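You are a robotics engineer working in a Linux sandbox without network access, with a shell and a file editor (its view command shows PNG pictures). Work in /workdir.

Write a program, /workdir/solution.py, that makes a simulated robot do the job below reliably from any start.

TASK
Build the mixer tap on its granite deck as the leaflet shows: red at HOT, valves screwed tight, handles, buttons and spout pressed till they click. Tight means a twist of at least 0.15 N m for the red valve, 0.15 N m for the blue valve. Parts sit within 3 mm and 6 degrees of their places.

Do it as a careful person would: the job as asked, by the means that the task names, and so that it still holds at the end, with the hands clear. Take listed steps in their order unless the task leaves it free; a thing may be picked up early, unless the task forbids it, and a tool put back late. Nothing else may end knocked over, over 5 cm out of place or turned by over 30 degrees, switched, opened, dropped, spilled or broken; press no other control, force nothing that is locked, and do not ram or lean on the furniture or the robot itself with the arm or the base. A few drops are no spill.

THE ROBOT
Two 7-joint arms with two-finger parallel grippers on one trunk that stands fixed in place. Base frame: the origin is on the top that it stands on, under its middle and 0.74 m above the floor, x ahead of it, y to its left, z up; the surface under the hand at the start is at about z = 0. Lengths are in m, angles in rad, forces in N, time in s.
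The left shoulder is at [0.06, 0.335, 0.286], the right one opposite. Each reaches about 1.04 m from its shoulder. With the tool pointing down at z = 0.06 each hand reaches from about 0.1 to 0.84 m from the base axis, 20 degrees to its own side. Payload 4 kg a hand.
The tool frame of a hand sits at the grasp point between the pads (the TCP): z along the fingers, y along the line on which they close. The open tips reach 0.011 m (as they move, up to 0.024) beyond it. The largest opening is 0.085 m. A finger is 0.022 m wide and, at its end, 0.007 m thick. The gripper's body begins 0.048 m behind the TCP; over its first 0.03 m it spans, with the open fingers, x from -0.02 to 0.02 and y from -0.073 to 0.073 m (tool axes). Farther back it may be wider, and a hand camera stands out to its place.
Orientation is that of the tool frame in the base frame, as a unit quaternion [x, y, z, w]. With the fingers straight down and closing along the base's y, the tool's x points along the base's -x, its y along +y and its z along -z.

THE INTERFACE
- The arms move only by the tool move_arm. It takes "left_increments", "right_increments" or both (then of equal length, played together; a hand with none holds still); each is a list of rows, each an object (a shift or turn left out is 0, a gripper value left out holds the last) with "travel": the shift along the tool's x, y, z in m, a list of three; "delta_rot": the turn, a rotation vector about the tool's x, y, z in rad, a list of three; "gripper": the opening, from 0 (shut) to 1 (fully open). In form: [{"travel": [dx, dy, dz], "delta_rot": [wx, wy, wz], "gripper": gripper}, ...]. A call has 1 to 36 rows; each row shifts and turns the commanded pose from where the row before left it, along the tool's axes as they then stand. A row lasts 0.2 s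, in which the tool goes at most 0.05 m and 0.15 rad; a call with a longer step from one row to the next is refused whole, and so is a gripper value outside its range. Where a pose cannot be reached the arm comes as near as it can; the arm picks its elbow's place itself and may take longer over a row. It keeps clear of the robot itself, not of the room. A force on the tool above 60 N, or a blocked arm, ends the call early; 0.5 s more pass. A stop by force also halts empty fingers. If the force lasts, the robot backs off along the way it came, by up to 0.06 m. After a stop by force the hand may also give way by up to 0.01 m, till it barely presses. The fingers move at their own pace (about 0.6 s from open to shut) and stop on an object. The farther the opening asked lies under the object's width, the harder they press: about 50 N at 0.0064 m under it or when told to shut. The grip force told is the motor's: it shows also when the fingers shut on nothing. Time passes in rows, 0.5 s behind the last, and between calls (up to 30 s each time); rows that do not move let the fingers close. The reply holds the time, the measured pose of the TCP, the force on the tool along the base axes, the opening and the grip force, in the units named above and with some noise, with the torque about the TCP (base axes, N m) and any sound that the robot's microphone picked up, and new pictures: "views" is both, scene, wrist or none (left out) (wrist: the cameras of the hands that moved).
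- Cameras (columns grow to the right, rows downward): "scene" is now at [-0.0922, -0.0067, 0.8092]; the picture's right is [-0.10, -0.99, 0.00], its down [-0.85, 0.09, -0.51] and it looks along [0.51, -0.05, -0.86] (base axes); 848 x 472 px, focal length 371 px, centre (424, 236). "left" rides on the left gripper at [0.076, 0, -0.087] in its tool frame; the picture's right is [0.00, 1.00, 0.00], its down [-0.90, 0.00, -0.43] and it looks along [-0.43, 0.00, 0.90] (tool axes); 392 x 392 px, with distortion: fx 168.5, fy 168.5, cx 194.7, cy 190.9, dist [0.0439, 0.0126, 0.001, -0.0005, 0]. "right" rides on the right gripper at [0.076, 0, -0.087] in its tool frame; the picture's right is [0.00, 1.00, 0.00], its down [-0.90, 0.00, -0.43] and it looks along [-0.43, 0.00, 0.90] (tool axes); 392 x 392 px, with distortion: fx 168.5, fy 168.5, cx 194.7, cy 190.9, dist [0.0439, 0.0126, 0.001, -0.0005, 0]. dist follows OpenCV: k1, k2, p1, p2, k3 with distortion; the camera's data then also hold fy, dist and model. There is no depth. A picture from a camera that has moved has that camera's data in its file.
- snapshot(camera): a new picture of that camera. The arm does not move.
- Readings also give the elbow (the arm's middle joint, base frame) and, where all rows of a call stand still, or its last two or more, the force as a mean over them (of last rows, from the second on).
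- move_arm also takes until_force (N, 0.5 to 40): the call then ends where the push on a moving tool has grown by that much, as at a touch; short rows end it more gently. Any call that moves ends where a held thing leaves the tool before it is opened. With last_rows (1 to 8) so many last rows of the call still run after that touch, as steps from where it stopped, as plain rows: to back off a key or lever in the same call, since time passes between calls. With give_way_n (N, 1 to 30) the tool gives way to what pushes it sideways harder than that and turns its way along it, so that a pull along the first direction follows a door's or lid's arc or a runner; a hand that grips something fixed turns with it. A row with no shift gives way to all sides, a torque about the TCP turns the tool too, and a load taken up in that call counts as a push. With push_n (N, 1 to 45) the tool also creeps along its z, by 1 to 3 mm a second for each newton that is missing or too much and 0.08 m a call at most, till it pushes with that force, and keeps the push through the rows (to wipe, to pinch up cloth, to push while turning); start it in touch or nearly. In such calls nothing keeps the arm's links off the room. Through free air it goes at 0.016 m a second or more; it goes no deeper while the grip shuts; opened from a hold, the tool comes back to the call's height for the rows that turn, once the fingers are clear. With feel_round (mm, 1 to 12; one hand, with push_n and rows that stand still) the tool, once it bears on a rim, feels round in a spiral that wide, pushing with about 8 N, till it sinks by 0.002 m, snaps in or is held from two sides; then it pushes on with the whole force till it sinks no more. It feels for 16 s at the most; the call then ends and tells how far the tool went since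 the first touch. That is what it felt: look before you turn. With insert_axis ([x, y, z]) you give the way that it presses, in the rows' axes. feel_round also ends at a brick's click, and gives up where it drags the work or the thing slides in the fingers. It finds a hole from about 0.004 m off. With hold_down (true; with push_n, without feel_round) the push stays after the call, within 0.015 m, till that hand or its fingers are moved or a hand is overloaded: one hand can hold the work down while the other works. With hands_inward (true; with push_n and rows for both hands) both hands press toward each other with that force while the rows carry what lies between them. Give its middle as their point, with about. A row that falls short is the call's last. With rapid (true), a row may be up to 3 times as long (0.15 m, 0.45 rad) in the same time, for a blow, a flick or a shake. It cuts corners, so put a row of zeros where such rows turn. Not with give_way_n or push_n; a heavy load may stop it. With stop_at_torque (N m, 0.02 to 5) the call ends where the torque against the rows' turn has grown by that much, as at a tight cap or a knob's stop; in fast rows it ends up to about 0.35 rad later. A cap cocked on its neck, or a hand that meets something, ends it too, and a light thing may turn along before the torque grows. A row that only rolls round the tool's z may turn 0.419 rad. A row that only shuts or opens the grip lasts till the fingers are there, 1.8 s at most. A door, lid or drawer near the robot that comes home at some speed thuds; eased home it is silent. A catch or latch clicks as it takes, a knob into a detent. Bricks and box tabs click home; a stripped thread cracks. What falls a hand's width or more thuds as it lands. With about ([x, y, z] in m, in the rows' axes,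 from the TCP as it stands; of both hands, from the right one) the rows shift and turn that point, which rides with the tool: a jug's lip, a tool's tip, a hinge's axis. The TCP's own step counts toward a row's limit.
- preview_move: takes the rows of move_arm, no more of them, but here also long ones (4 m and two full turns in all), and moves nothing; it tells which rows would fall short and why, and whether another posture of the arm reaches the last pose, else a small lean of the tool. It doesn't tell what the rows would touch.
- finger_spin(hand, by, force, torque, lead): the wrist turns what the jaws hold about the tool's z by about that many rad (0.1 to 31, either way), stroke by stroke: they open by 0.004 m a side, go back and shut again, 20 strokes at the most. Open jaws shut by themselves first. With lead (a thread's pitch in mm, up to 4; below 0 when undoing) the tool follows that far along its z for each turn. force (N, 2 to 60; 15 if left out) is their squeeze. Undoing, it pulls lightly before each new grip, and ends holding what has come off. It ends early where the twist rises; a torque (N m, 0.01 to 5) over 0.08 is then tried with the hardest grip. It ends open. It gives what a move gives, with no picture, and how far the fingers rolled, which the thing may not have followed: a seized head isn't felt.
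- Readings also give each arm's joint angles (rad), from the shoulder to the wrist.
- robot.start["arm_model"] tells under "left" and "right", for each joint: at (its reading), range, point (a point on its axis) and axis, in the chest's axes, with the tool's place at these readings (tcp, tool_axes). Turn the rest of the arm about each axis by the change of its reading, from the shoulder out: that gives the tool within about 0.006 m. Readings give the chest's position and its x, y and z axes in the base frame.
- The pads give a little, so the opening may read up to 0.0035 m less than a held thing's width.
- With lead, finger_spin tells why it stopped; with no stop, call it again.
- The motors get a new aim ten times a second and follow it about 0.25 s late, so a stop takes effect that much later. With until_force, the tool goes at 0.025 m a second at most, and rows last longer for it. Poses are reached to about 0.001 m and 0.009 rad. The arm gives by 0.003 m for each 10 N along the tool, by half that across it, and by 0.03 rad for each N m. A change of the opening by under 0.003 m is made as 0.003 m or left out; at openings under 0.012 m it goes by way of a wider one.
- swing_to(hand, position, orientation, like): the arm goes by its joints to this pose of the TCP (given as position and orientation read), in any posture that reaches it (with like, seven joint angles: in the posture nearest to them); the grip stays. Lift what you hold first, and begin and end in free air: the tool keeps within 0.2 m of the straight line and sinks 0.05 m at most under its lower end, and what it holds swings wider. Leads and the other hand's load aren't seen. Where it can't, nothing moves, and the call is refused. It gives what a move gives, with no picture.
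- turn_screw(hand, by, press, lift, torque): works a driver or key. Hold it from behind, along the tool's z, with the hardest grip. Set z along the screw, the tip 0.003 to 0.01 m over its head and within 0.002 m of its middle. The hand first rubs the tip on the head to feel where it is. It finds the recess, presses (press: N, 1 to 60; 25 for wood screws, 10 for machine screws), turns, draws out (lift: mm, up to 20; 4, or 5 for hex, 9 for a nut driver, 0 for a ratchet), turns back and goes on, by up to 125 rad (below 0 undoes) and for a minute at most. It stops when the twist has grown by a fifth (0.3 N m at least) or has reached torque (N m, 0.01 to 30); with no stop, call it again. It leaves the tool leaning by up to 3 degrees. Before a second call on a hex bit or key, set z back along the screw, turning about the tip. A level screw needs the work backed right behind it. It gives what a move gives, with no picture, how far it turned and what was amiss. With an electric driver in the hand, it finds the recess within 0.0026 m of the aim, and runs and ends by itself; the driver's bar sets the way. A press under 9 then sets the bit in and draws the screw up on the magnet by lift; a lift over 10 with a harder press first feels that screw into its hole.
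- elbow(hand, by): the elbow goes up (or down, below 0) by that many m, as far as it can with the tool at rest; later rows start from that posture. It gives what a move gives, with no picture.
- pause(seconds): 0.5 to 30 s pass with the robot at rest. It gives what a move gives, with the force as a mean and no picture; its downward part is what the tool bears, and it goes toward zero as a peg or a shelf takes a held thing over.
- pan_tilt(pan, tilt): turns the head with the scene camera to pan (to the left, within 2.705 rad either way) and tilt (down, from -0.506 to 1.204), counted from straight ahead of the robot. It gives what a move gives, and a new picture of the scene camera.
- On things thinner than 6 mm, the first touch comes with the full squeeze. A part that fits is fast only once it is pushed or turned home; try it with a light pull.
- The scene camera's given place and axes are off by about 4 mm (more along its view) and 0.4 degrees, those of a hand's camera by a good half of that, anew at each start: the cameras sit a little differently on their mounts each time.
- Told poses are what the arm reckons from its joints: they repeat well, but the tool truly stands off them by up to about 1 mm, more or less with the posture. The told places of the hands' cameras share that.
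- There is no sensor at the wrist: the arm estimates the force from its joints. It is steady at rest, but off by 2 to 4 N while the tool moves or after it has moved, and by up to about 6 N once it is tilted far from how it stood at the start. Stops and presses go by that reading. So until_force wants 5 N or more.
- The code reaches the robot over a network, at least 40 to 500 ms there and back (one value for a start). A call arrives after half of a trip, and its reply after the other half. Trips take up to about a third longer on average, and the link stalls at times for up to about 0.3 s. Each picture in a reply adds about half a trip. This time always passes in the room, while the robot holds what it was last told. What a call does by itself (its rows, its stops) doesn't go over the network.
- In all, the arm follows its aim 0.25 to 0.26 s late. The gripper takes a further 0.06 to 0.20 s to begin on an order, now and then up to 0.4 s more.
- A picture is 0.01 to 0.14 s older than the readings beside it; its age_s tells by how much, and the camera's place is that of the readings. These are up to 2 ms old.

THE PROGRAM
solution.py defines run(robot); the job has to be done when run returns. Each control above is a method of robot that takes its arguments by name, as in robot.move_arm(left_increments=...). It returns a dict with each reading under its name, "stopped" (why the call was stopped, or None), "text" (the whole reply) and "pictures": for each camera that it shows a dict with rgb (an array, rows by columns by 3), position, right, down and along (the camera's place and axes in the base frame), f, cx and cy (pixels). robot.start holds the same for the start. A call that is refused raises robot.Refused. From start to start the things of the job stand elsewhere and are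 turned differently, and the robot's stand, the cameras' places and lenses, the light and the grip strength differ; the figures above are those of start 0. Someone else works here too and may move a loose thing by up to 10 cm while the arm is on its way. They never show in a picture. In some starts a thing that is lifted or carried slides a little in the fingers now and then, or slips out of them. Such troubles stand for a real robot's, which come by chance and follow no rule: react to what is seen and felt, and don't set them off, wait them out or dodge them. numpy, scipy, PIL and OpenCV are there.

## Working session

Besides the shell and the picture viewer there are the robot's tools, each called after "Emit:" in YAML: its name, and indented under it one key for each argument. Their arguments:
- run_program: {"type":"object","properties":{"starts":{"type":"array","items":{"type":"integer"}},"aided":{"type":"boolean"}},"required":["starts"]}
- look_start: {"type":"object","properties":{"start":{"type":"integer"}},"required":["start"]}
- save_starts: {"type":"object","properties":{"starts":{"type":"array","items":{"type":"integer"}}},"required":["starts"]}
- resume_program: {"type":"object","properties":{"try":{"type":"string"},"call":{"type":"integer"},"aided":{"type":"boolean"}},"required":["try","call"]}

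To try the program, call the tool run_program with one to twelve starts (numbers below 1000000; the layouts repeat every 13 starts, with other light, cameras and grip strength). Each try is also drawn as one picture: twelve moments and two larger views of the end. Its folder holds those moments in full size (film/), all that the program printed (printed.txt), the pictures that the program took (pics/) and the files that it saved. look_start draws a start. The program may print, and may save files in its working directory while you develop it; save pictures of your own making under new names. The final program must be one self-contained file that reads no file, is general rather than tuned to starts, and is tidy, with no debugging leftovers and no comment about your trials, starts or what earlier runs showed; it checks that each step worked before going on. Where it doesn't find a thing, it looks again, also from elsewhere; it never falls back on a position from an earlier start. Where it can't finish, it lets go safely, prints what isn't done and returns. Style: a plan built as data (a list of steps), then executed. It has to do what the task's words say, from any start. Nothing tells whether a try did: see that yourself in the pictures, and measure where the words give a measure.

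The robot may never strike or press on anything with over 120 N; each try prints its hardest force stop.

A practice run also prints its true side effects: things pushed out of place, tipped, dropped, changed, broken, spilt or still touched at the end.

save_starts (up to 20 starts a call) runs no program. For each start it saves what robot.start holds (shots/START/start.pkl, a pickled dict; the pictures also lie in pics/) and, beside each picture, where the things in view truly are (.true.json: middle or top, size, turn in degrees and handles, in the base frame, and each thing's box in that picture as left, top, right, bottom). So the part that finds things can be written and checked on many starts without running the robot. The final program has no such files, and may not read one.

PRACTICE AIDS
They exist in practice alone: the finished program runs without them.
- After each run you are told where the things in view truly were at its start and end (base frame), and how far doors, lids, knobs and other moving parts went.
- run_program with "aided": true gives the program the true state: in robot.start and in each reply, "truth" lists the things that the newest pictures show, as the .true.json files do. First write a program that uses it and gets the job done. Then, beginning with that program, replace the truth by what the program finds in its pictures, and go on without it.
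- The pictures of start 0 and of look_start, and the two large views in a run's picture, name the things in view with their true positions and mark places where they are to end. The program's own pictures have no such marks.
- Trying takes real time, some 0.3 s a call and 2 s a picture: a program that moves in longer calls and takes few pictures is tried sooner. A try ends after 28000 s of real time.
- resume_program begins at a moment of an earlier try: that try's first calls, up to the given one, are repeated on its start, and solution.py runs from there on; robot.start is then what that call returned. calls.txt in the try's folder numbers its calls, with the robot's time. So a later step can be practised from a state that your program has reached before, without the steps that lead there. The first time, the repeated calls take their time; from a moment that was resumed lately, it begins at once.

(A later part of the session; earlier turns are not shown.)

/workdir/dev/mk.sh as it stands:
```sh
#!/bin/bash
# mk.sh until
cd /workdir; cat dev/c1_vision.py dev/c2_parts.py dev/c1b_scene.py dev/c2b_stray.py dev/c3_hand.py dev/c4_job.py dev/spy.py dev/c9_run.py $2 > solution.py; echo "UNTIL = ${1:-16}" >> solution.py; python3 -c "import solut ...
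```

```bash
cd /workdir; sed -n 341,663p dev/c4_job.py; cat dev/c9_run.py dev/x4.py dev/rec.sh
```

```text
    def side_grips(self, part):
        """Poses of the tool at a fallen part's waist, each with its lean and the lean at which to set the part down."""
        kind, body, axis = part.kind, BODIES[part.kind], part.frame[:3, 2]
        yaws = np.append(yaw_of(part.frame) + np.array(kind.grip_yaws), np.arctan2(axis[1], axis[0]) + np.arange(4) * np.pi / 2)
        for yaw, lean in itertools.product(yaws, REGRIP_LEANS):
            tool = tool_down(carry(part.frame, body.waist * UP), yaw) @ pose(turn=(0, lean, 0))
            x, y, endwise = abs(tool[:3, 1] @ part.frame[:3, :3])
            if endwise > 0.9 and lean < 0.4:
                yield tool, lean, lean
            elif endwise < 0.2 and (kind is not HANDLE or abs(x - y) < 0.3):
                pitch = np.arctan2(np.cross(UP, axis) @ tool[:3, 1], axis[2])
                for goal in (0, np.copysign(body.lying, pitch)):
                    if REGRIP_LEANS[0] <= lean + goal - pitch <= REGRIP_LEANS[-1]:
                        yield tool, lean, lean + goal - pitch

    def regrips(self, part, spots):
        """Ways to set a fallen part down upright, or else lying in the open, in the form of `transfers`."""
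        kind, body = part.kind, BODIES[part.kind]
        others, picks = np.vstack([self.columns(but=part), *self.felt]), []
        by_mat = any((abs(carry(inverse(mat), part.middle)[:2]) < np.add(MAT_HALF, 0.008)).all() for mat in self.mats)
        floor = max(body.lowest(part.frame), MAT_TOP * by_mat)
        for tool, lean, landing_lean in self.side_grips(part):
            turned = tool_down((0, 0, 0), 0) @ pose(turn=(0, landing_lean, 0))
            landed = turned @ inverse(tool) @ part.frame
            tips, width = 0.008 * tool[:3, 2], grip_width(part, tool)
            for up, room, slant in ((UP, tool[2, 3] - floor - 0.0015, lean),
                                    (tool[:3, :3] @ turned[2, :3], 0.001 - body.lowest(landed), landing_lean)):
                tips += max(0.011 * abs(np.sin(slant)) - tips @ up - room, 0) * up
            shallow = max(0.004 + tips[2] - 0.011 * abs(np.sin(lean)), 0)
            tool = shifted(tool, tips) @ pose((0, 0, -tip_depth(width)))
            still_to_do = 0 if tilt_of(landed) < 0.3 else 4 if tilt_of(part.frame) > 2 else 6
            cost = still_to_do + 600 * shallow + lean ** 2 + landing_lean ** 2 * (8 if kind is HANDLE and not still_to_do else 1)
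            picks += [(cost + hand.strain(tool, hand_outline(width + 0.016), others, 0.05), hand, tool, landed)
                      for hand in self.hands]
        for cost, hand, tool, landed in sorted(picks, key=lambda pick: pick[0])[:24]:
            grasp, outline = inverse(part.frame) @ tool, hand_outline(grip_width(part, tool) + 0.016)
            landed = shifted(landed, -np.append(carry(landed, kind.middle)[:2], body.lowest(landed)))
            for (spot, room), yaw in itertools.product(spots, np.arange(12) * np.pi / 6):
                frame = upright(spot, yaw) @ landed
                landing = hand.strain(frame @ grasp, outline, others, 0.05) + 100 * max(kind.bulk[0][3] + 0.02 - room, 0)
                if tilt_of(frame) > 0.3:
                    from_top = leaning(spot + 0.015 * UP, np.arctan2(frame[1, 2], frame[0, 2]), 1.0, kind.width)
                    landing += min(hand.strain(from_top, outline, others, 0.05), 3)
                yield cost + landing, hand, grasp, frame

    def choose(self, part, ways):
        """The best of the ways to carry a part that the arm can follow."""
        def cost(way):
            return way[0] + 0.4 * (way[1] is not self.hand) + 1.0 * (not way[1].calibrated)

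        columns = self.columns(but=part)
        for strain, hand, grasp, frame in sorted((way for way in ways if way[0] < 20), key=cost)[:40]:
            self.use(hand)
            taken, outline = part.frame @ grasp, self.outline(part.kind.width, part.kind, inverse(grasp))
            if hand.can_follow(hand.route(taken, self.outline(), columns) + hand.route(frame @ grasp, outline, columns, taken)):
                note("plan", hand.side, "cost", round(strain, 2), "lean", round(taken[2, 0], 2), round((frame @ grasp)[2, 0], 2), "to tilt", round(np.degrees(tilt_of(frame))), mm(frame[:3, 3]), "room", mm(clearance(taken, hand_outline(part.kind.width + 0.016), columns)))
                return grasp, frame
        raise Setback(f"no hand can carry the {part.kind.name}")

    # ---- Handling

    def holds(self):
        return abs(self.hand.width - self.load.width) < 0.003

    def take(self, part, grasp):
        hand, goal = self.hand, part.frame @ grasp
        if hand.steer(shifted(goal, 0.004 * UP), step=0.005, until_force=10):
            hand.steer(goal)
        elif (hand.tool - goal)[2, 3] > 0.006:
            self.felt.append(carry_columns(hand.tool, hand_outline(hand.width)[FINGERTIPS]) + (0, 0, 0.002, 0))
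            hand.rise(0.05)
            self.lose(part, part.frame)
            raise Setback("the fingers met something on their way down")
        held = inverse(hand.tool) @ part.frame
        hand.grip(0)
        self.lose(part, part.frame)
        centred = shifted(held, (0, -carry(held, (0, 0, part.kind.tips + 0.005))[1], 0))
        self.load = Load(part, centred if abs(held[1, 2]) < 0.5 else held, hand.width)
        if abs(hand.width - grip_width(part, goal)) > (0.005 if tilt_of(part.frame) < LEVEL_WITHIN else 0.01):
            self.let_go()
            raise Setback("the fingers did not close on it as they should")
        hand.rise(0.03)
        if not self.holds():
            raise Setback("it slipped in the fingers")

    def let_go(self, rise=0.05):
        kind, self.load = self.load.part.kind, None
        self.hand.grip(FULL_WIDTH if kind is SPOUT else max(self.hand.width, kind.width) + 0.016)
        self.hand.rise(max(kind.height - kind.tips + HOVER + 0.01, rise), still=1, views="wrist")

    def set_down(self, frame):
        """Stand the held part at a frame, by touch. Where it then rests is left to be seen."""
        hand, part = self.hand, self.load.part
        tool = frame @ inverse(self.load.held)
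        hand.move(*hand.route(shifted(tool, 0.03 * UP), self.outline(), self.columns()))
        if hand.width > 0.003:
            hand.steer(shifted(tool, -0.003 * UP), step=0.004, until_force=5)
            self.lose(part, frame)
        self.let_go()

    def put_back(self):
        if self.hand.width > 0.003:
            self.set_down(self.load.part.frame)
        else:
            self.let_go()

    def turn_up(self, part):
        mat = min(self.mats, key=lambda mat: norm(mat[:3, 3] - part.middle))
        grasp, frame = self.choose(part, self.regrips(part, bare_spots(self.survey(mat), mat)))
        hand, opening = self.hand, grip_width(part, part.frame @ grasp) + 0.018
        hand.move(*hand.route(shifted(part.frame @ grasp, 0.05 * UP), self.outline(), self.columns()), width=opening)
        self.take(part, grasp)
        self.set_down(frame)

    def fetch(self, step):
        """Take a part for a step in hand. Tells how it is to be turned in its place."""
        for kind in sorted(self.missing(), key=lambda kind: -kind.height):
            self.recover(kind)
        part = max((part for part in self.loose if part.kind is step.kind),
                   key=lambda part: carry(inverse(self.deck), part.middle)[0])
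        if step.kind is SPOUT:
            for hand in self.hands:
                if not hand.calibrated:
                    self.use(hand)
        grasp, frame = self.choose(part, self.transfers(part, step))
        turn = yaw_of(inverse(self.deck) @ frame)
        if not self.inspect(part, grasp):
            self.lose(part, part.frame)
            raise Setback("it is not where it was")
        note("truth", truth_note(self, step.kind, part.frame))
        self.take(part, grasp)
        return turn

    # ---- Fitting

    def height(self):
        """That of the held part's foot over the granite."""
        return (self.hand.tool @ self.load.held)[2, 3] - self.deck[2, 3]

    def other_hand(self):
        return next(hand for hand in self.hands if hand is not self.hand)

    def watch_spigot(self, step):
        """Show the spout to the other hand's camera, which sees how it hangs in the fingers."""
        hand, other, load = self.hand, self.other_hand(), self.load
        shown = hand.in_reach(step.frame(self.deck, 0.15) @ inverse(load.held))
        hand.move(*hand.route(shown, self.outline(), self.columns()))
        for aside in (0.45, 0.3, 0.15, 0.6):
            yaw = other.sign * (np.pi / 2 - aside)
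            watching = self.deck @ tool_down(0.13 * heading(yaw) + 0.115 * UP, yaw) @ pose(turn=(0, 1.25, 0))
            way = [shifted(watching @ pose((0, 0, -0.05)), 0.1 * UP), watching]
            if other.reaches(watching) and other.can_follow(way):
                break
        else:
            return
        view = other.look(*way, width=FULL_WIDTH)
        other.move(way[0])
        other.park()
        deck, frame = register(view, self.deck, self.speckle), hand.tool @ load.held
        foot = find_spigot(view if deck is None else view.moved(self.deck @ inverse(deck)), frame)
        note("watch", aside, None if deck is None else show(inverse(self.deck) @ deck), None if foot is None else mm(carry(inverse(frame), foot)), truth_note(self, SPOUT, frame))
        if foot is not None:
            x, _, z = carry(inverse(frame), foot)
            pads = SPOUT.tips + 0.015
            load.held = load.held @ pose((0, 0, z + pads), (0, -x / pads, 0)) @ pose((0, 0, -pads))

    def hover(self, step, turn):
        """Bring the held part over its place, with the deck in sight. Tells whether it is still held."""
        hand = self.hand
        for _ in range(4):
            over = step.frame(self.deck, step.entry + HOVER, turn) @ inverse(self.load.held)
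            view = hand.look(*hand.route(over, self.outline(), self.columns()))
            if not self.holds():
                return False
            moved = self.sight_deck(view)
            if moved is None:
                self.seek_deck()
            elif moved < 0.004:
                return True
        raise Setback("the deck is not where it is looked for")

    def insert(self, step, turn):
        """Lower the held part into its place. Tells whether it stayed in the fingers on the way."""
        hand, load = self.hand, self.load

        def at(height):
            return step.frame(self.deck, height, turn) @ inverse(load.held)

        for _ in range(3):
            if not self.hover(step, turn):
                return False
            if step.kind is SPOUT:
                self.watch_spigot(step)
                if not self.hover(step, turn):
                    return False
            hand.steer(at(step.entry + 0.002), step=0.005)
            hand.steer(at(step.entry + 0.001))
            hand.steer(at(step.seat - 0.004), step=0.004, until_force=6)
            note("foot", mm(self.height()))
            if self.height() > step.caught and step.kind is not SPOUT:
                hand.push(10, 3, feel_round=5)
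                note("felt", mm(self.height()))
            if self.height() < step.caught:
                return self.holds()
            hand.rise(step.entry + HOVER - self.height())
        raise Setback("it does not go into its place")

    def press(self, step, force, along=0.0):
        """Press on a part in its place with the fingertips. Tells how far over its seat it then stands."""
        hand, kind = self.hand, step.kind
        opening, level = kind.shoulder
        turn = self.facing
        lean = -0.5 * np.cos(turn) if kind is SPOUT else 0

        def tips_at(height):
            tips = carry(step.frame(self.deck, height + level + 0.01 * abs(lean)), (0, along, 0))
            return leaning(tips, yaw_of(self.deck) + turn, lean, opening)

        near = tips_at(step.caught + 0.004 + 0.15 * abs(along))
        back = near @ pose((0, 0, -max(kind.height - level, step.entry - step.caught - level, 0) - HOVER))
        hand.move(*hand.route(back, self.outline(), self.columns()), width=opening + 0.03 * (kind is SPOUT))
        hand.move(near, step=0.015)
        hand.grip(opening)
        hand.steer(tips_at(step.seat - 0.004), step=0.003, until_force=6)
        note("touched", mm((hand.tool - tips_at(0))[2, 3]))
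        hand.bear(force)
        proud = (hand.tool - tips_at(step.seat))[2, 3]
        note("pressed", mm(proud))
        hand.move(near, width=opening + 0.03 * (kind is SPOUT))
        hand.move(back, step=0.015)
        return proud

    def seen_in_place(self, step):
        view = self.hand.view()
        self.sight_deck(view)
        spread = (0.0005, 0.0005, 0.002, 0, 0, 0.05 if step.kind.marks else 0)
        fit = fit_edges([view.whole()], step.frame(self.deck, step.seat + step.proud), step.kind.edges, spread)
        note("seen", round(fit.support, 2))
        return fit.support > 0.22

    def place(self, step):
        """Bring a part to its place and leave it there. Tells how far over its seat it stands."""
        turn = self.fetch(step)
        hand, hand.heard = self.hand, ""
        arrived = self.insert(step, turn)
        self.facing = yaw_of(hand.tool) - yaw_of(self.deck)
        if not arrived:
            fell = hand.width < 0.003
            self.put_back()
            if fell and self.seen_in_place(step) and (proud := self.press(step, 8)) > -0.004:
                return proud
            raise Setback("it slipped out of the fingers")
        if step.finish == "click" and "snap" not in hand.heard:
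            hand.bear(26)
        proud = self.height() - step.seat
        note("proud", mm(proud))
        self.let_go(0)
        if not self.seen_in_place(step) and (proud := self.press(step, 8)) < -0.006:
            raise Setback("it is not in its place")
        return proud

    def lay(self, step, proud):
        """See that a part lies right down. The plate, which may wedge aslant, is pressed at both ends."""
        for force in (12, 12, 20, 20):
            if proud < 0.002:
                return
            ends = (SOCKETS["hot"], SOCKETS["cold"]) if step.kind is PLATE else (0,)
            proud = max(self.press(step, force, along) for along in ends)
        raise Setback("it does not lie down")

    def click(self, step, _):
        for force in (34, 40, 40):
            if "snap" in self.hand.heard:
                return
            self.press(step, force)
        raise Setback("it does not click")

    def screw(self, step, _):
        kind = step.kind
        opening, above = kind.width + 0.016, kind.height - kind.tips + HOVER

        def stroke_start(hand, turned):
            height = max(step.seat + step.proud - THREAD_PITCH * turned / (2 * np.pi), step.seat)
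            tcp = step.frame(self.deck, height + kind.tips + tip_depth(kind.width))[:3, 3]
            return tool_down(tcp, hand.bearing(tcp) + STROKE / 2)

        self.use(min(self.hands, key=lambda hand: (not hand.reaches(stroke_start(hand, 0)), hand is not self.hand)))
        hand, turned = self.hand, 0.0
        over = hand.in_reach(shifted(stroke_start(hand, 0), above * UP))
        hand.move(*hand.route(over, self.outline(), self.columns()), width=opening)
        for _ in range(12):
            start = stroke_start(hand, turned)
            hand.move(*hand.route(start, self.outline(opening), self.around(step)), step=0.015)
            hand.steer(start)
            reply = hand.control("finger_spin", by=STROKE, force=15, torque=TIGHT, lead=THREAD_PITCH * 1000)
            turned += reply["fingers rolled"]
            hand.grip(opening)
            if reply["stopped"]:
                break
        note("turned", round(turned, 1))
        hand.rise(above)
        self.facing = hand.bearing(hand.tool[:3, 3]) - yaw_of(self.deck)
        if "torque" not in (reply["stopped"] or ""):
            raise Setback("it does not come tight")
        if turned * THREAD_PITCH / (2 * np.pi) < step.proud - 0.001 and self.press(step, 8) > 0.002:
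            raise Setback("it is tight before it is home")

    def carry_out(self, step):
        proud, self.felt = None, []
        for _ in range(TRIES):
            try:
                if self.load:
                    self.put_back()
                if proud is None:
                    proud = self.place(step)
                getattr(self, step.finish)(step, proud)
                self.done.append(step)
                return
            except (Setback, self.robot.Refused) as setback:
                note("SETBACK", setback)
                trouble = setback
        raise Setback(f"{step}: {trouble}")


def note(*a):
    SPY.note(*a)


def mm(x):
    return np.round(np.asarray(x) * 1000, 1)


def show(frame):
    return f"{mm(frame[:3, 3])} r{mm(turn_of(frame))}"


def truth_note(job, kind, frame):
    T = [t for t in SPY.last.get('truth') or [] if t['name'].endswith(kind.name)]
    if not T:
        return ''
    mid = carry(frame, (0.042 if kind is SPOUT else 0, 0, kind.height / 2))
    t = min(T, key=lambda t: norm(np.array(t['centre']) - mid))
    return f"TRUE {mm((np.array(t['centre']) - mid) @ frame[:3, :3])} yaw {round(np.degrees(wrap(np.radians(t['yaw'] - 90) - yaw_of(frame), np.pi / 2)))} tilt {t['tilt']}"


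NAMES = {k: v for k, v in globals().items() if isinstance(v, Kind)}
NAMES.update({f'step{i}': s for i, s in enumerate(PLAN)})


class Saver(pickle.Pickler):
    def persistent_id(self, o):
        if isinstance(o, Spy):
            return 'robot'
        if isinstance(o, dict) and 'pictures' in o and 'text' in o:
            return 'reply'
        if isinstance(o, (Kind, Step)):
            return next(k for k, v in NAMES.items() if v is o)
        if isinstance(o, (Job, Hand, Part, Load)) and False:
            return None


def flat(job):
    d = dict(job.__dict__)
    d['hands'] = [dict(h.__dict__) for h in job.hands]
    d['hand'] = None if job.hand is None else job.hand.side
    d['loose'] = [dict(p.__dict__) for p in job.loose]
    return d


def state_key(r):
    return np.array(list(r['left_position']) + list(r['right_position']) + [r['t'] * 1e-3])


def save_state(job):
    os.makedirs('/workdir/state', exist_ok=True)
    name = f'/workdir/state/{os.path.basename(os.getcwd())}_{SPY.n}'
    np.save(name + '.npy', state_key(SPY.last))
    with open(name + '.pkl', 'wb') as f:
        Saver(f).dump((SPY.n, flat(job)))
    note('SAVED at call', SPY.n)


def load_state(robot):
    key = state_key(robot.start)
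    name = min(glob.glob('/workdir/state/*.npy'), key=lambda f: norm(np.load(f) - key))
    u = pickle.Unpickler(open(name[:-4] + '.pkl', 'rb'))
    u.persistent_load = lambda k: robot if k == 'robot' else robot.start if k == 'reply' else NAMES[k]
    robot.n, d = u.load()
    print('resumed', name, norm(np.load(name) - key))
    job = Job.__new__(Job)
    job.__dict__.update(Job(robot).__dict__ if robot.start.get('pictures', {}).keys() >= {'left', 'right'} else {})
    job.__dict__.update(d)
    job.hands = []
    for h in d['hands']:
        hand = Hand.__new__(Hand)
        hand.__dict__.update(h)
        hand.read(robot.start)
        job.hands.append(hand)
    job.hand = next((h for h in job.hands if h.side == d['hand']), None)
    job.loose = [Part(**p) for p in d['loose']]
    return job


def run(robot):
    global SPY
    robot = SPY = Spy(robot)
    try:
        if robot.start['t'] > 0:
            job = load_state(robot)
        else:
            job = Job(robot)
            job.prepare()
        if 'experiment' in globals():
            return experiment(job)
        for step in PLAN[len(job.done):UNTIL]:
            save_state(job)
            robot.tag = step.kind.name
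            note('=====', step)
            job.carry_out(step)
        save_state(job)
        job.use(None)
    except Exception:
        note(traceback.format_exc())
        print(traceback.format_exc()[-300:])
    finally:
        robot.dump()


def experiment(job):
    rng = np.random.default_rng(int(abs(job.deck[0, 3]) * 1e5) + SEED)
    steps = [s for s in PLAN[1:15] if rng.random() < (0.15 if s.kind in (ROSETTE, BUSH) else 0.6)]
    for step in steps:
        SPY.tag = 'drop ' + step.kind.name
        save_state(job)
        note('=====', step)
        try:
            turn = job.fetch(step)
        except Setback as e:
            note('FETCH', e)
            if job.load:
                job.put_back()
            continue
        hand = job.hand
        over = step.frame(job.deck, step.entry + HOVER, turn) @ inverse(job.load.held)
        rows = rows_along([hand.aim, *hand.route(over, job.outline(), job.columns())], 0.045)
        k = int(rng.integers(1, min(6, len(rows) - 1)))
        rows[k] = {**rows[k], 'gripper': (step.kind.width + 0.006) / FULL_WIDTH}
        hand.play(rows)
        hand.aim = hand.tool
        job.let_go()
        note('dropped', k)
        job.felt = []
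        for attempt in range(4):
            try:
                if job.load:
                    job.put_back()
                for kind in job.missing():
                    job.recover(kind)
                note('RECOVERED', attempt, truth_note(job, step.kind, job.loose[-1].frame))
                break
            except Setback as e:
                note('SETBACK', e)
                if 'not found' in str(e):
                    break
        if job.missing():
            note('FAILED')
            if job.load:
                job.put_back()
            job.loose += [Part(kind, pose((-1, 0, 0))) for kind in job.missing()]
SEED = 2
#!/bin/bash
for f in runs/$1*/trace.txt; do echo "#### $f"; awk '/^=====/{d=0; printf "\n%s ", $0} /^dropped/{d=1} /^(SETBACK|FETCH|FAILED|RECOVERED|Traceback|.*Error)/{print; next} d&&/^(study|plan|spots|dropped)/{print}' $f | sed -e 's/array//g; s/np.float64//g; s/np.float32//g; s/  */ /g; s/\[ /[/g; s/\.[0-9]\?\([] ]\)/\1/g; s/ yaw -\?[0-9]*//; s/(\(0\.[0-9]*\))/\1/g' | cut -c1-${2:-170}; done
```

```bash
cd /workdir; tail -n 14 runs/023_start9/trace.txt | cut -c1-200; echo; grep -n -i "force" runs/023_start2/trace.txt | grep -i "60\|above" | cut -c1-220 | head; cat dev/spy.py
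```

```text
230 439.6 R 4  [85.0] [261.6 162.7 199.2] yaw 127.6 tilt [-5.4 -1.8] F [-0.4, 0.6, 0.7] T [-0.19, 0.03, 0.13] w 0.0853 0.1 J7 -2.1 pic95 
spots [339.2 177.2   0. ] [(array([370.5, 109.5,  17. ]), np.float64(0.98))] [(array([368.9, 109.1,   0. ]), 0.58)]
232 442.8 R 7  [85.0] [380.3  91.6  69.9] yaw 120.3 tilt [-5.5 -1.5] F [-3.3, -0.1, -0.1] T [-0.05, -0.4, -0.04] w 0.0853 0.0 J7 -2.0 pic96 
234 445.7 R 11  [85.0] [390.2 114.4  70.2] yaw -165.1 tilt [1.5 4.2] F [-1.7, 0.0, -1.4] T [-0.02, -0.1, 0.13] w 0.0853 0.1 J7 -0.9 pic97 
236 448.6 R 11  [85.0] [367.8 129.5  69.6] yaw -84.7 tilt [4.2 1.6] F [0.2, -0.1, -1.1] T [0.09, -0.03, 0.11] w 0.0853 0.0 J7 0.2 pic98 
238 451.5 R 11  [85.0] [350.3 113.5  70. ] yaw -10.2 tilt [2.2 1.8] F [-1.8, 0.4, -1.0] T [-0.03, -0.22, 0.05] w 0.0853 0.0 J7 1.3 pic99 
study [370.5 109.5   0. ] 4 (np.float64(0.82), 0, array([370.1, 109.4,  17.2]), 'TRUE [-0.1 -0.4 -0.2] yaw -36 tilt 0')
RECOVERED 0 TRUE [-0.1 -0.4  0. ] yaw -36 tilt 0
SAVED at call 238
===== collar (middle)
plan right cost 0.18 lean 0.0 0.0 to tilt 0 [ 452.2 -140.9   83. ] room 14.3
241 458.8 R 24   [ 556.5 -361.1  110. ] yaw -162.1 tilt [-3.3 -4.6] F [0.2, -0.2, -0.2] T [0.02, 0.23, 0.18] w 0.0853 0.1 J7 0.1 pic100 
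A [-0.1 -3.4 -0. ] r[ 0. -0.  0.] 0.16
FETCH it is not where it was

127:      >> stopped in row 1 (right hand): the force on the tool passed its limit at 60 N (the readings are from after the stop)
160:212 412.9 R 10 {'until_force': 10}  [ 449.7 -274.3   37.6] yaw 179.8 tilt [-129.7    0.3] F [-0.3, -1.4, 3.0] T [-0.01, -0.18, 0.06] w 0.0745 0.1 J7 -0.4  
197:260 506.9 R 10 {'until_force': 10}  [ 447.6 -280.2   37.6] yaw 180.0 tilt [-133.7    2. ] F [-1.6, -1.3, -0.2] T [0.24, -0.13, 0.09] w 0.0745 0.0 J7 -0.4  
202:265 516.5 R 9 {'until_force': 5}  [ 360.3 -248.6   33.6] yaw 120.0 tilt [-64.6 115.6] F [0.8, -1.3, 3.4] T [0.29, 0.26, 0.08] w 0.0559 44.5 J7 -1.1  
470:602 1345.8 L 10 {'until_force': 10}  [544.8 317.7  39.2] yaw 89.5 tilt [  -5.2 -830. ] F [-1.5, 1.9, 2.3] T [0.22, 0.21, 0.34] w 0.0544 0.0 J7 2.5  
475:607 1356.9 L 9 {'until_force': 5}  [423.7 254.   42.1] yaw -179.7 tilt [-187.1    1.4] F [-1.0, 2.4, 3.1] T [-0.23, -0.17, 0.16] w 0.0367 44.0 J7 0.4  
520:659 1460.5 L 10 {'until_force': 10}  [537.2 284.3  48.5] yaw 61.9 tilt [236.4 422.3] F [-1.7, 1.8, 3.4] T [-0.09, -0.17, -0.13] w 0.0399 0.0 J7 1.5  


# ================================ development only ================================
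import pickle, os, glob, time, traceback
np.set_printoptions(precision=1, suppress=True, linewidth=200)
SKIP = ('hardest press', 'stops so far', 'left_', 'right_', 't:', 'chest', 'head pan', 'left joints', 'right joints', 'truth')


class Spy:
    def __init__(self, robot):
        self._robot, self.start, self.Refused = robot, robot.start, robot.Refused
        self.log, self.n, self.tag, self.last = [], 0, '', dict(robot.start)
        self.trace = open('trace.txt', 'w')

    def note(self, *a):
        print(*a, file=self.trace, flush=True)

    def __getattr__(self, name):
        f = getattr(self._robot, name)

        def call(**kw):
            r = f(**kw)
            self.n += 1
            if name == 'preview_move':
                if 'every row' not in r['text']:
                    self.note('preview', r['text'][:150])
                return r
            self.last.update(r)
            h = kw.get('hand') or ('left' if 'left_increments' in kw else 'right')
            rows = kw.get(h + '_increments', [])
            opts = {k: v for k, v in kw.items() if not k.endswith('increments') and k not in ('hand', 'views', 'like', 'position', 'orientation', 'insert_axis', 'lead', 'by')}
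            g = [round(x['gripper'] * 85, 1) for x in rows if 'gripper' in x]
            L = self.last
            R = Rotation.from_quat(L[h + '_orientation']).as_matrix()
            extra = [l for l in r['text'].split('\n') if l.strip() and not l.startswith(SKIP)]
            extra = [e.split('; the commanded pose')[0].replace('the force on the tool changed by as much as was asked', 'FORCE')[:140] for e in extra]
            self.note(self.n, L['t'], h[0].upper(), name if name != 'move_arm' else len(rows), opts or '', g or '', np.array(L[h + '_position']) * 1000,
                      'yaw', round(np.degrees(yaw_of(R)), 1), 'tilt', R[:2, 2] * 1000, 'F', L[h + '_ft_force'], 'T', L[h + '_wrist_torque'], 'w', L[h + '_grip_width'], L[h + '_finger_force'],
                      'J7', round(L[h + '_joint angles'][6], 1), f'pic{len(self.log)}' if r.get('pictures') else '', '\n      >> ' + ' | '.join(extra) if extra else '')
            for cam, pic in (r.get('pictures') or {}).items():
                self.log.append(dict(tag=self.tag, cam=cam, pic=pic, n=self.n, read={k: v for k, v in self.last.items() if k not in ('pictures', 'arm_model', 'text')}))
            return r
        return call

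    def dump(self):
        pickle.dump(self.log, open('log.pkl', 'wb'))
```

```bash
cd /workdir; dev/rec.sh 023_start5 130 | grep -v "^spots" | head -50
```

```text
#### runs/023_start5/trace.txt

===== red valve (hot) dropped 1
study [510 -224 0 ] 4 (0.58, 0, ([512.8, -224.8, 40]), 'TRUE [0 0 -0] tilt 0')
RECOVERED 0 TRUE [0 0 0 ] tilt 0

===== blue valve (cold) dropped 2
study [580 -217 0 ] 4 (0.59, 0, ([579.7, -217.7, 40]), 'TRUE [0 0 -0] tilt 0')
RECOVERED 0 TRUE [0 0 0 ] tilt 0

===== shroud (hot) FETCH the fingers met something on their way down

===== sleeve (hot) dropped 5
study [564 384 0 ] 4 (0.27, 60, ([590.8, 362.7, 8]), 'TRUE [-29 -59 -35] tilt 0')
study [546 303 0 ] 4 (0.83, 0, ([546.2, 303 , 17]), 'TRUE [-0 -0 -0] tilt 0')
RECOVERED 0 TRUE [-0 -0 0 ] tilt 0

===== sleeve (cold) dropped 4
study [546 303 0 ] 4 (0.71, 0, ([531.1, 277.7, 8]), '')
RECOVERED 0 

===== cross handle (hot) dropped 5
study [420 324 0 ] 4 (0.16, 70, ([421.1, 266.8, 18]), '')
study [652 211 0 ] 4 (0.11, 65, ([673.6, 234.8, 18]), '')
study [642 285 0 ] 4 (0.18, 88, ([584.8, 301.8, 15]), '')
plan left cost 8.14 lean -0.48 -0.27 to tilt 74 [408 408 21] room 1.9
SETBACK the fingers did not close on it as they should
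study [584 301 0 ] 4 (0.17, 69, ([580.4, 305.5, 16]), '')
study [652 208 0 ] 4 (0.08, 62, ([628.1, 244 , 27]), '')
study [643 279 0 ] 4 (0.18, 89, ([584.8, 297.2, 15]), '')
plan left cost 7.92 lean -0.48 -0.25 to tilt 74 [408 408 21] room 4.6
SETBACK the fingers did not close on it as they should
study [584 297 0 ] 4 (0.18, 69, ([580.1, 304.2, 18]), '')
plan left cost 7.07 lean -0.48 0.64 to tilt 0 [417 394 9] room -3.7
SETBACK the fingers met something on their way down
study [580 304 0 ] 4 (0.17, 68, ([579.8, 304.6, 17]), '')
plan left cost 8.78 lean -0.01 -0.01 to tilt 68 [549 388 21] room 8.9
SETBACK the fingers did not close on it as they should
FAILED

===== cross handle (cold) dropped 2
study [339 324 0 ] 4 (0.17, 87, ([284.1, 371.1, 56]), '')
plan left cost 7.03 lean -0.25 -0.03 to tilt 74 [369 400 21] room 6.5
SETBACK the fingers did not close on it as they should
study [284 371 0 ] 4 (0.13, 81, ([282.1, 355.6, 14]), '')
study [97 342 0 ] 0 None
study [306 237 0] 4 (0.27, 167, ([308.5, 242.2, 14]), '')
plan left cost 15.78 lean -0.68 0.77 to tilt 74 [417 387 21] room -13.2
study [417 404 0] 4 (0.2, 67, ([417.3, 404.8, 27]), '')
plan left cost 8.18 lean -0.37 -0.24 to tilt 74 [571 390 21] room 15.6
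```

```bash
cd /workdir; sed -n 116,130p runs/023_start2/trace.txt | cut -c1-220; ls runs/023_start2 runs/023_start2/film; cat dev/show.py
```

```text
156 303.8 R 12  [85.0] [ 371.3 -231.1   96.2] yaw -123.5 tilt [-0.9  1.8] F [-0.8, -0.6, -1.1] T [0.19, -0.11, 0.19] w 0.0852 0.0 J7 0.3 pic62 
158 308.6 R 18  [85.0] [ 345.8 -233.1  210.9] yaw -49.0 tilt [-5.5  2.5] F [-1.3, -0.6, 1.1] T [0.21, -0.15, 0.13] w 0.0852 0.1 J7 1.8 pic63 
study [ 359.6 -247.7    0. ] 4 (np.float64(0.36), 93, array([ 359.4, -247.2,   20.8]), 'TRUE [-0.2  0.1 -0.6] yaw 1 tilt 90')
160 315.9 R 8  [85.0] [ 538.  -393.   199.7] yaw -99.1 tilt [-4.6 -3.9] F [-0.4, 0.7, 1.0] T [-0.07, -0.09, 0.2] w 0.0852 0.2 J7 1.3 pic64 
162 318.1 R 5  [85.0] [ 418.1 -444.3  199.8] yaw -98.9 tilt [5.9 2.4] F [-0.8, 1.2, -0.5] T [-0.13, -0.21, 0.08] w 0.0852 0.2 J7 1.6 pic65 
164 320.0 R 4  [85.0] [ 381.  -356.8  200. ] yaw -98.9 tilt [-2.8  0.2] F [0.1, -0.7, 0.5] T [0.11, -0.02, 0.03] w 0.0852 0.2 J7 1.4 pic66 
plan right cost 7.83 lean -0.01 -0.01 to tilt 93 [ 448.1 -265.3   23.4] room 14.9
166 325.3 R 18  [74.0] [ 369.  -242.9   83.3] yaw 117.9 tilt [-3.1  6.5] F [-1.5, -1.5, 1.2] T [0.24, -0.22, 0.06] w 0.0745 0.2 J7 -1.3  
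167 328.0 R 10 {'until_force': 10}  [ 369.  -242.5   38.1] yaw 118.2 tilt [-3.1  6.5] F [-0.7, 0.1, 0.6] T [-0.08, 0.06, 0.08] w 0.0745 0.2 J7 -1.2  
168 329.0 R 1   [ 367.4 -242.8   33.6] yaw 118.2 tilt [-3.1  6.5] F [-1.7, -0.4, 1.0] T [0.13, -0.19, 0.03] w 0.0745 0.1 J7 -1.2  
169 330.8 R 1  [0.0] [ 371.  -241.8   44.9] yaw 118.2 tilt [-21.9  -5.5] F [0.6, 1.0, 5.6] T [-0.3, 0.07, 0.0] w 0.032 25.2 J7 -1.2  
      >> stopped in row 1 (right hand): the force on the tool passed its limit at 60 N (the readings are from after the stop)
170 332.0 R 1  [48.0] [ 370.1 -241.8   44.4] yaw 118.2 tilt [-21.9  -5.5] F [0.4, 1.0, 0.9] T [-0.26, 0.11, 0.11] w 0.0479 0.1 J7 -1.2  
171 333.9 R 6   [ 371.  -242.1  105.8] yaw 118.2 tilt [-19.2  -4.8] F [-0.4, -0.6, 0.5] T [0.19, -0.04, -0.03] w 0.0479 0.0 J7 -1.3 pic67 
SETBACK the fingers did not close on it as they should
runs/023_start2:
calls.txt
film
film.png
log.pkl
pics
printed.txt
solution.py
trace.txt

runs/023_start2/film:
00_0s.png
01_50s.png
02_88s.png
03_142s.png
04_236s.png
05_374s.png
06_516s.png
07_710s.png
08_892s.png
09_1126s.png
10_1319s.png
11_1566s.png
import sys,pickle,cv2,numpy as np
# show.py log.pkl out idx,idx.. [x0,y0,x1,y1] scale cols gamma
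L=pickle.load(open(sys.argv[1],'rb'))
idx=[int(i) for i in sys.argv[3].split(',')] if sys.argv[3]!='all' else range(len(L))
x0,y0,x1,y1=[int(i) for i in sys.argv[4].split(',')]
k=float(sys.argv[5]); cols=int(sys.argv[6]); gam=float(sys.argv[7]) if len(sys.argv)>7 else 0.8
ims=[]
for i in idx:
    im=L[i]['pic']['rgb'][y0:y1,x0:x1,::-1]
    im=(255*(im/255.)**gam).astype(np.uint8)
    im=cv2.resize(im,None,fx=k,fy=k,interpolation=cv2.INTER_CUBIC)
    cv2.putText(im,f"{i} {L[i]['tag']}",(5,18),0,0.55,(0,255,255),1)
    ims.append(im)
while len(ims)%cols: ims.append(ims[0]*0)
cv2.imwrite(sys.argv[2],np.vstack([np.hstack(ims[i:i+cols]) for i in range(0,len(ims),cols)]))
```

```bash
cd /workdir; cat dev/lib.py; python3 dev/odd.py 020 | cut -c1-150 | head -60; ls state | grep 023_start2 | head -40 | tr '\n' ' '
```

```text
import sys,time,pickle,glob
exec(''.join(open('/workdir/dev/'+f).read() for f in ('c1_vision.py','c2_parts.py','c1b_scene.py','c2b_stray.py')))
np.set_printoptions(precision=1,suppress=True,linewidth=200)
def toolf(l):
    h=l['cam']; return pose(l['read'][h+'_position'],Rotation.from_quat(l['read'][h+'_orientation']).as_rotvec())
def mkview(l,mount=None):
    T=toolf(l); return View(l['pic'],camera_frame(l['pic']) if mount is None else T@mount,T)
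def mm(x): return np.round(np.asarray(x)*1000,1)
0 > 1 cover plate: touched 17.9, pressed 17.0 || 4 rosette : touched 13.0, pressed 13.0 || 14 collar : thud, held thing left, SETBACK it slipped out o
2 > 1 cover plate: felt 12.8, touched 13.0, pressed 13.0 || 2 red valve : SETBACK it slipped out of the fingers, found [], SETBACK it is not found
3 > 1 cover plate: felt -0.6 || 3 blue valve : INHAND [-0.2 -0.4 1.1] r[0. 0. 0.] 0.52 TRUE [-2. 0.1 0.4] yaw 1 tilt 0 || 8 sleeve : felt 49.5 || 9 sl
5 > 1 cover plate: touched -2.3, pressed -2.0 || 6 shroud : pv, SETBACK no hand can take it to its place, pv, SETBACK no hand can take it to its place
6 > 0: pv || 10 cross handl: touched 50.5, pressed 49.6 || 12 red button : INHAND [-0.4 -2. 1.1] r[-0. 0. -0.] 0.62 TRUE [-1.9 -1.1 -0.7] yaw -3 tilt 
7 > 1 cover plate: touched -0.7, pressed -0.7 || 6 shroud : pv, SETBACK no hand can take it to its place, pv, SETBACK no hand can take it to its place
8 > 1 cover plate: felt 11.8, touched 11.5, pressed 11.5 || 4 rosette : touched 12.7, pressed 12.6 || 5 rosette : felt 9.1 || 6 shroud : pv || 8 sleev
9 > 1 cover plate: held thing left, SETBACK it slipped out of the fingers, found [], found [('cover plate', [724.0, -361.0, 17.0], 1.17)], felt -1.3 |
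10 > 1 cover plate: felt -0.4 || 6 shroud : pv, SETBACK no hand can take it to its place, pv, SETBACK no hand can take it to its place
11 > 1 cover plate: felt 11.4, touched 11.2, pressed 11.2 || 4 rosette : touched 12.4, pressed 12.3 || 5 rosette : felt 9.3 || 10 cross handl: touched
12 > 3 blue valve : felt 22.7 || 8 sleeve : felt 50.4 || 9 sleeve : felt 49.8 || 10 cross handl: touched 51.4, pressed 50.3 || 11 cross handl: touched
17 > 1 cover plate: touched 18.1, pressed 18.0 || 8 sleeve : felt 49.9 || 12 red button : felt 79.4 || 13 blue button: felt 79.2
023_start2_288.npy 023_start2_288.pkl 023_start2_309.npy 023_start2_309.pkl 023_start2_328.npy 023_start2_328.pkl 023_start2_347.npy 023_start2_347.pkl 023_start2_59.npy 023_start2_59.pkl 023_start2_617.npy 023_start2_617.pkl 023_start2_692.npy 023_start2_692.pkl 
```

```bash
cd /workdir; dev/mk.sh && echo ok; cat dev/odd.py
```

```text
ok
import sys,re,glob
import numpy as np
# odd.py run-prefix : unusual events, one line per start
for f in sorted(glob.glob(f'/workdir/runs/{sys.argv[1]}_start*/trace.txt'),key=lambda f:int(re.search(r'start(\d+)',f)[1])):
    out=[]
    for i,b in enumerate(open(f).read().split('=====')):
        ev=[]
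        for l in b.split('\n'):
            if l.startswith(('SETBACK','felt','touched','pressed','no watch','!')) or (i and l.startswith('found')): ev.append(l[:70])
            if l.startswith('found') and 'missing' in l and 'missing []' not in l: ev.append(l[l.index('missing'):])
            if l.startswith('preview'): ev.append('pv')
            if 'Error' in l: ev.append(l[:100])
            if l.startswith('      >>'): ev+=re.findall(r'thud|crack|held thing left|out of reach|leant on[^|]*|force above|blocked',l)
            if l.startswith('in hand') and 'TRUE' in l:
                v=np.array(re.search(r'TRUE \[([^\]]*)\]',l)[1].split(),float)
                if np.abs(v).max()>1.8: ev.append('INHAND '+re.sub(r'\s+',' ',l[8:]))
            if l.startswith('deck [') and i:
                v=np.array(re.search(r'\[([^\]]*)\]',l)[1].split(),float)
                if np.abs(v).max()>2.5: ev.append(re.sub(r'\s+',' ',l))
        e=[]
        for x in ev:
            if not e or e[-1]!=x: e.append(x)
        if e: out.append(f"{i}{b.split('(')[0][:12] if i else ''}: "+', '.join(e))
    print(re.search(r'start(\d+)',f)[1],'>',' || '.join(out))
```

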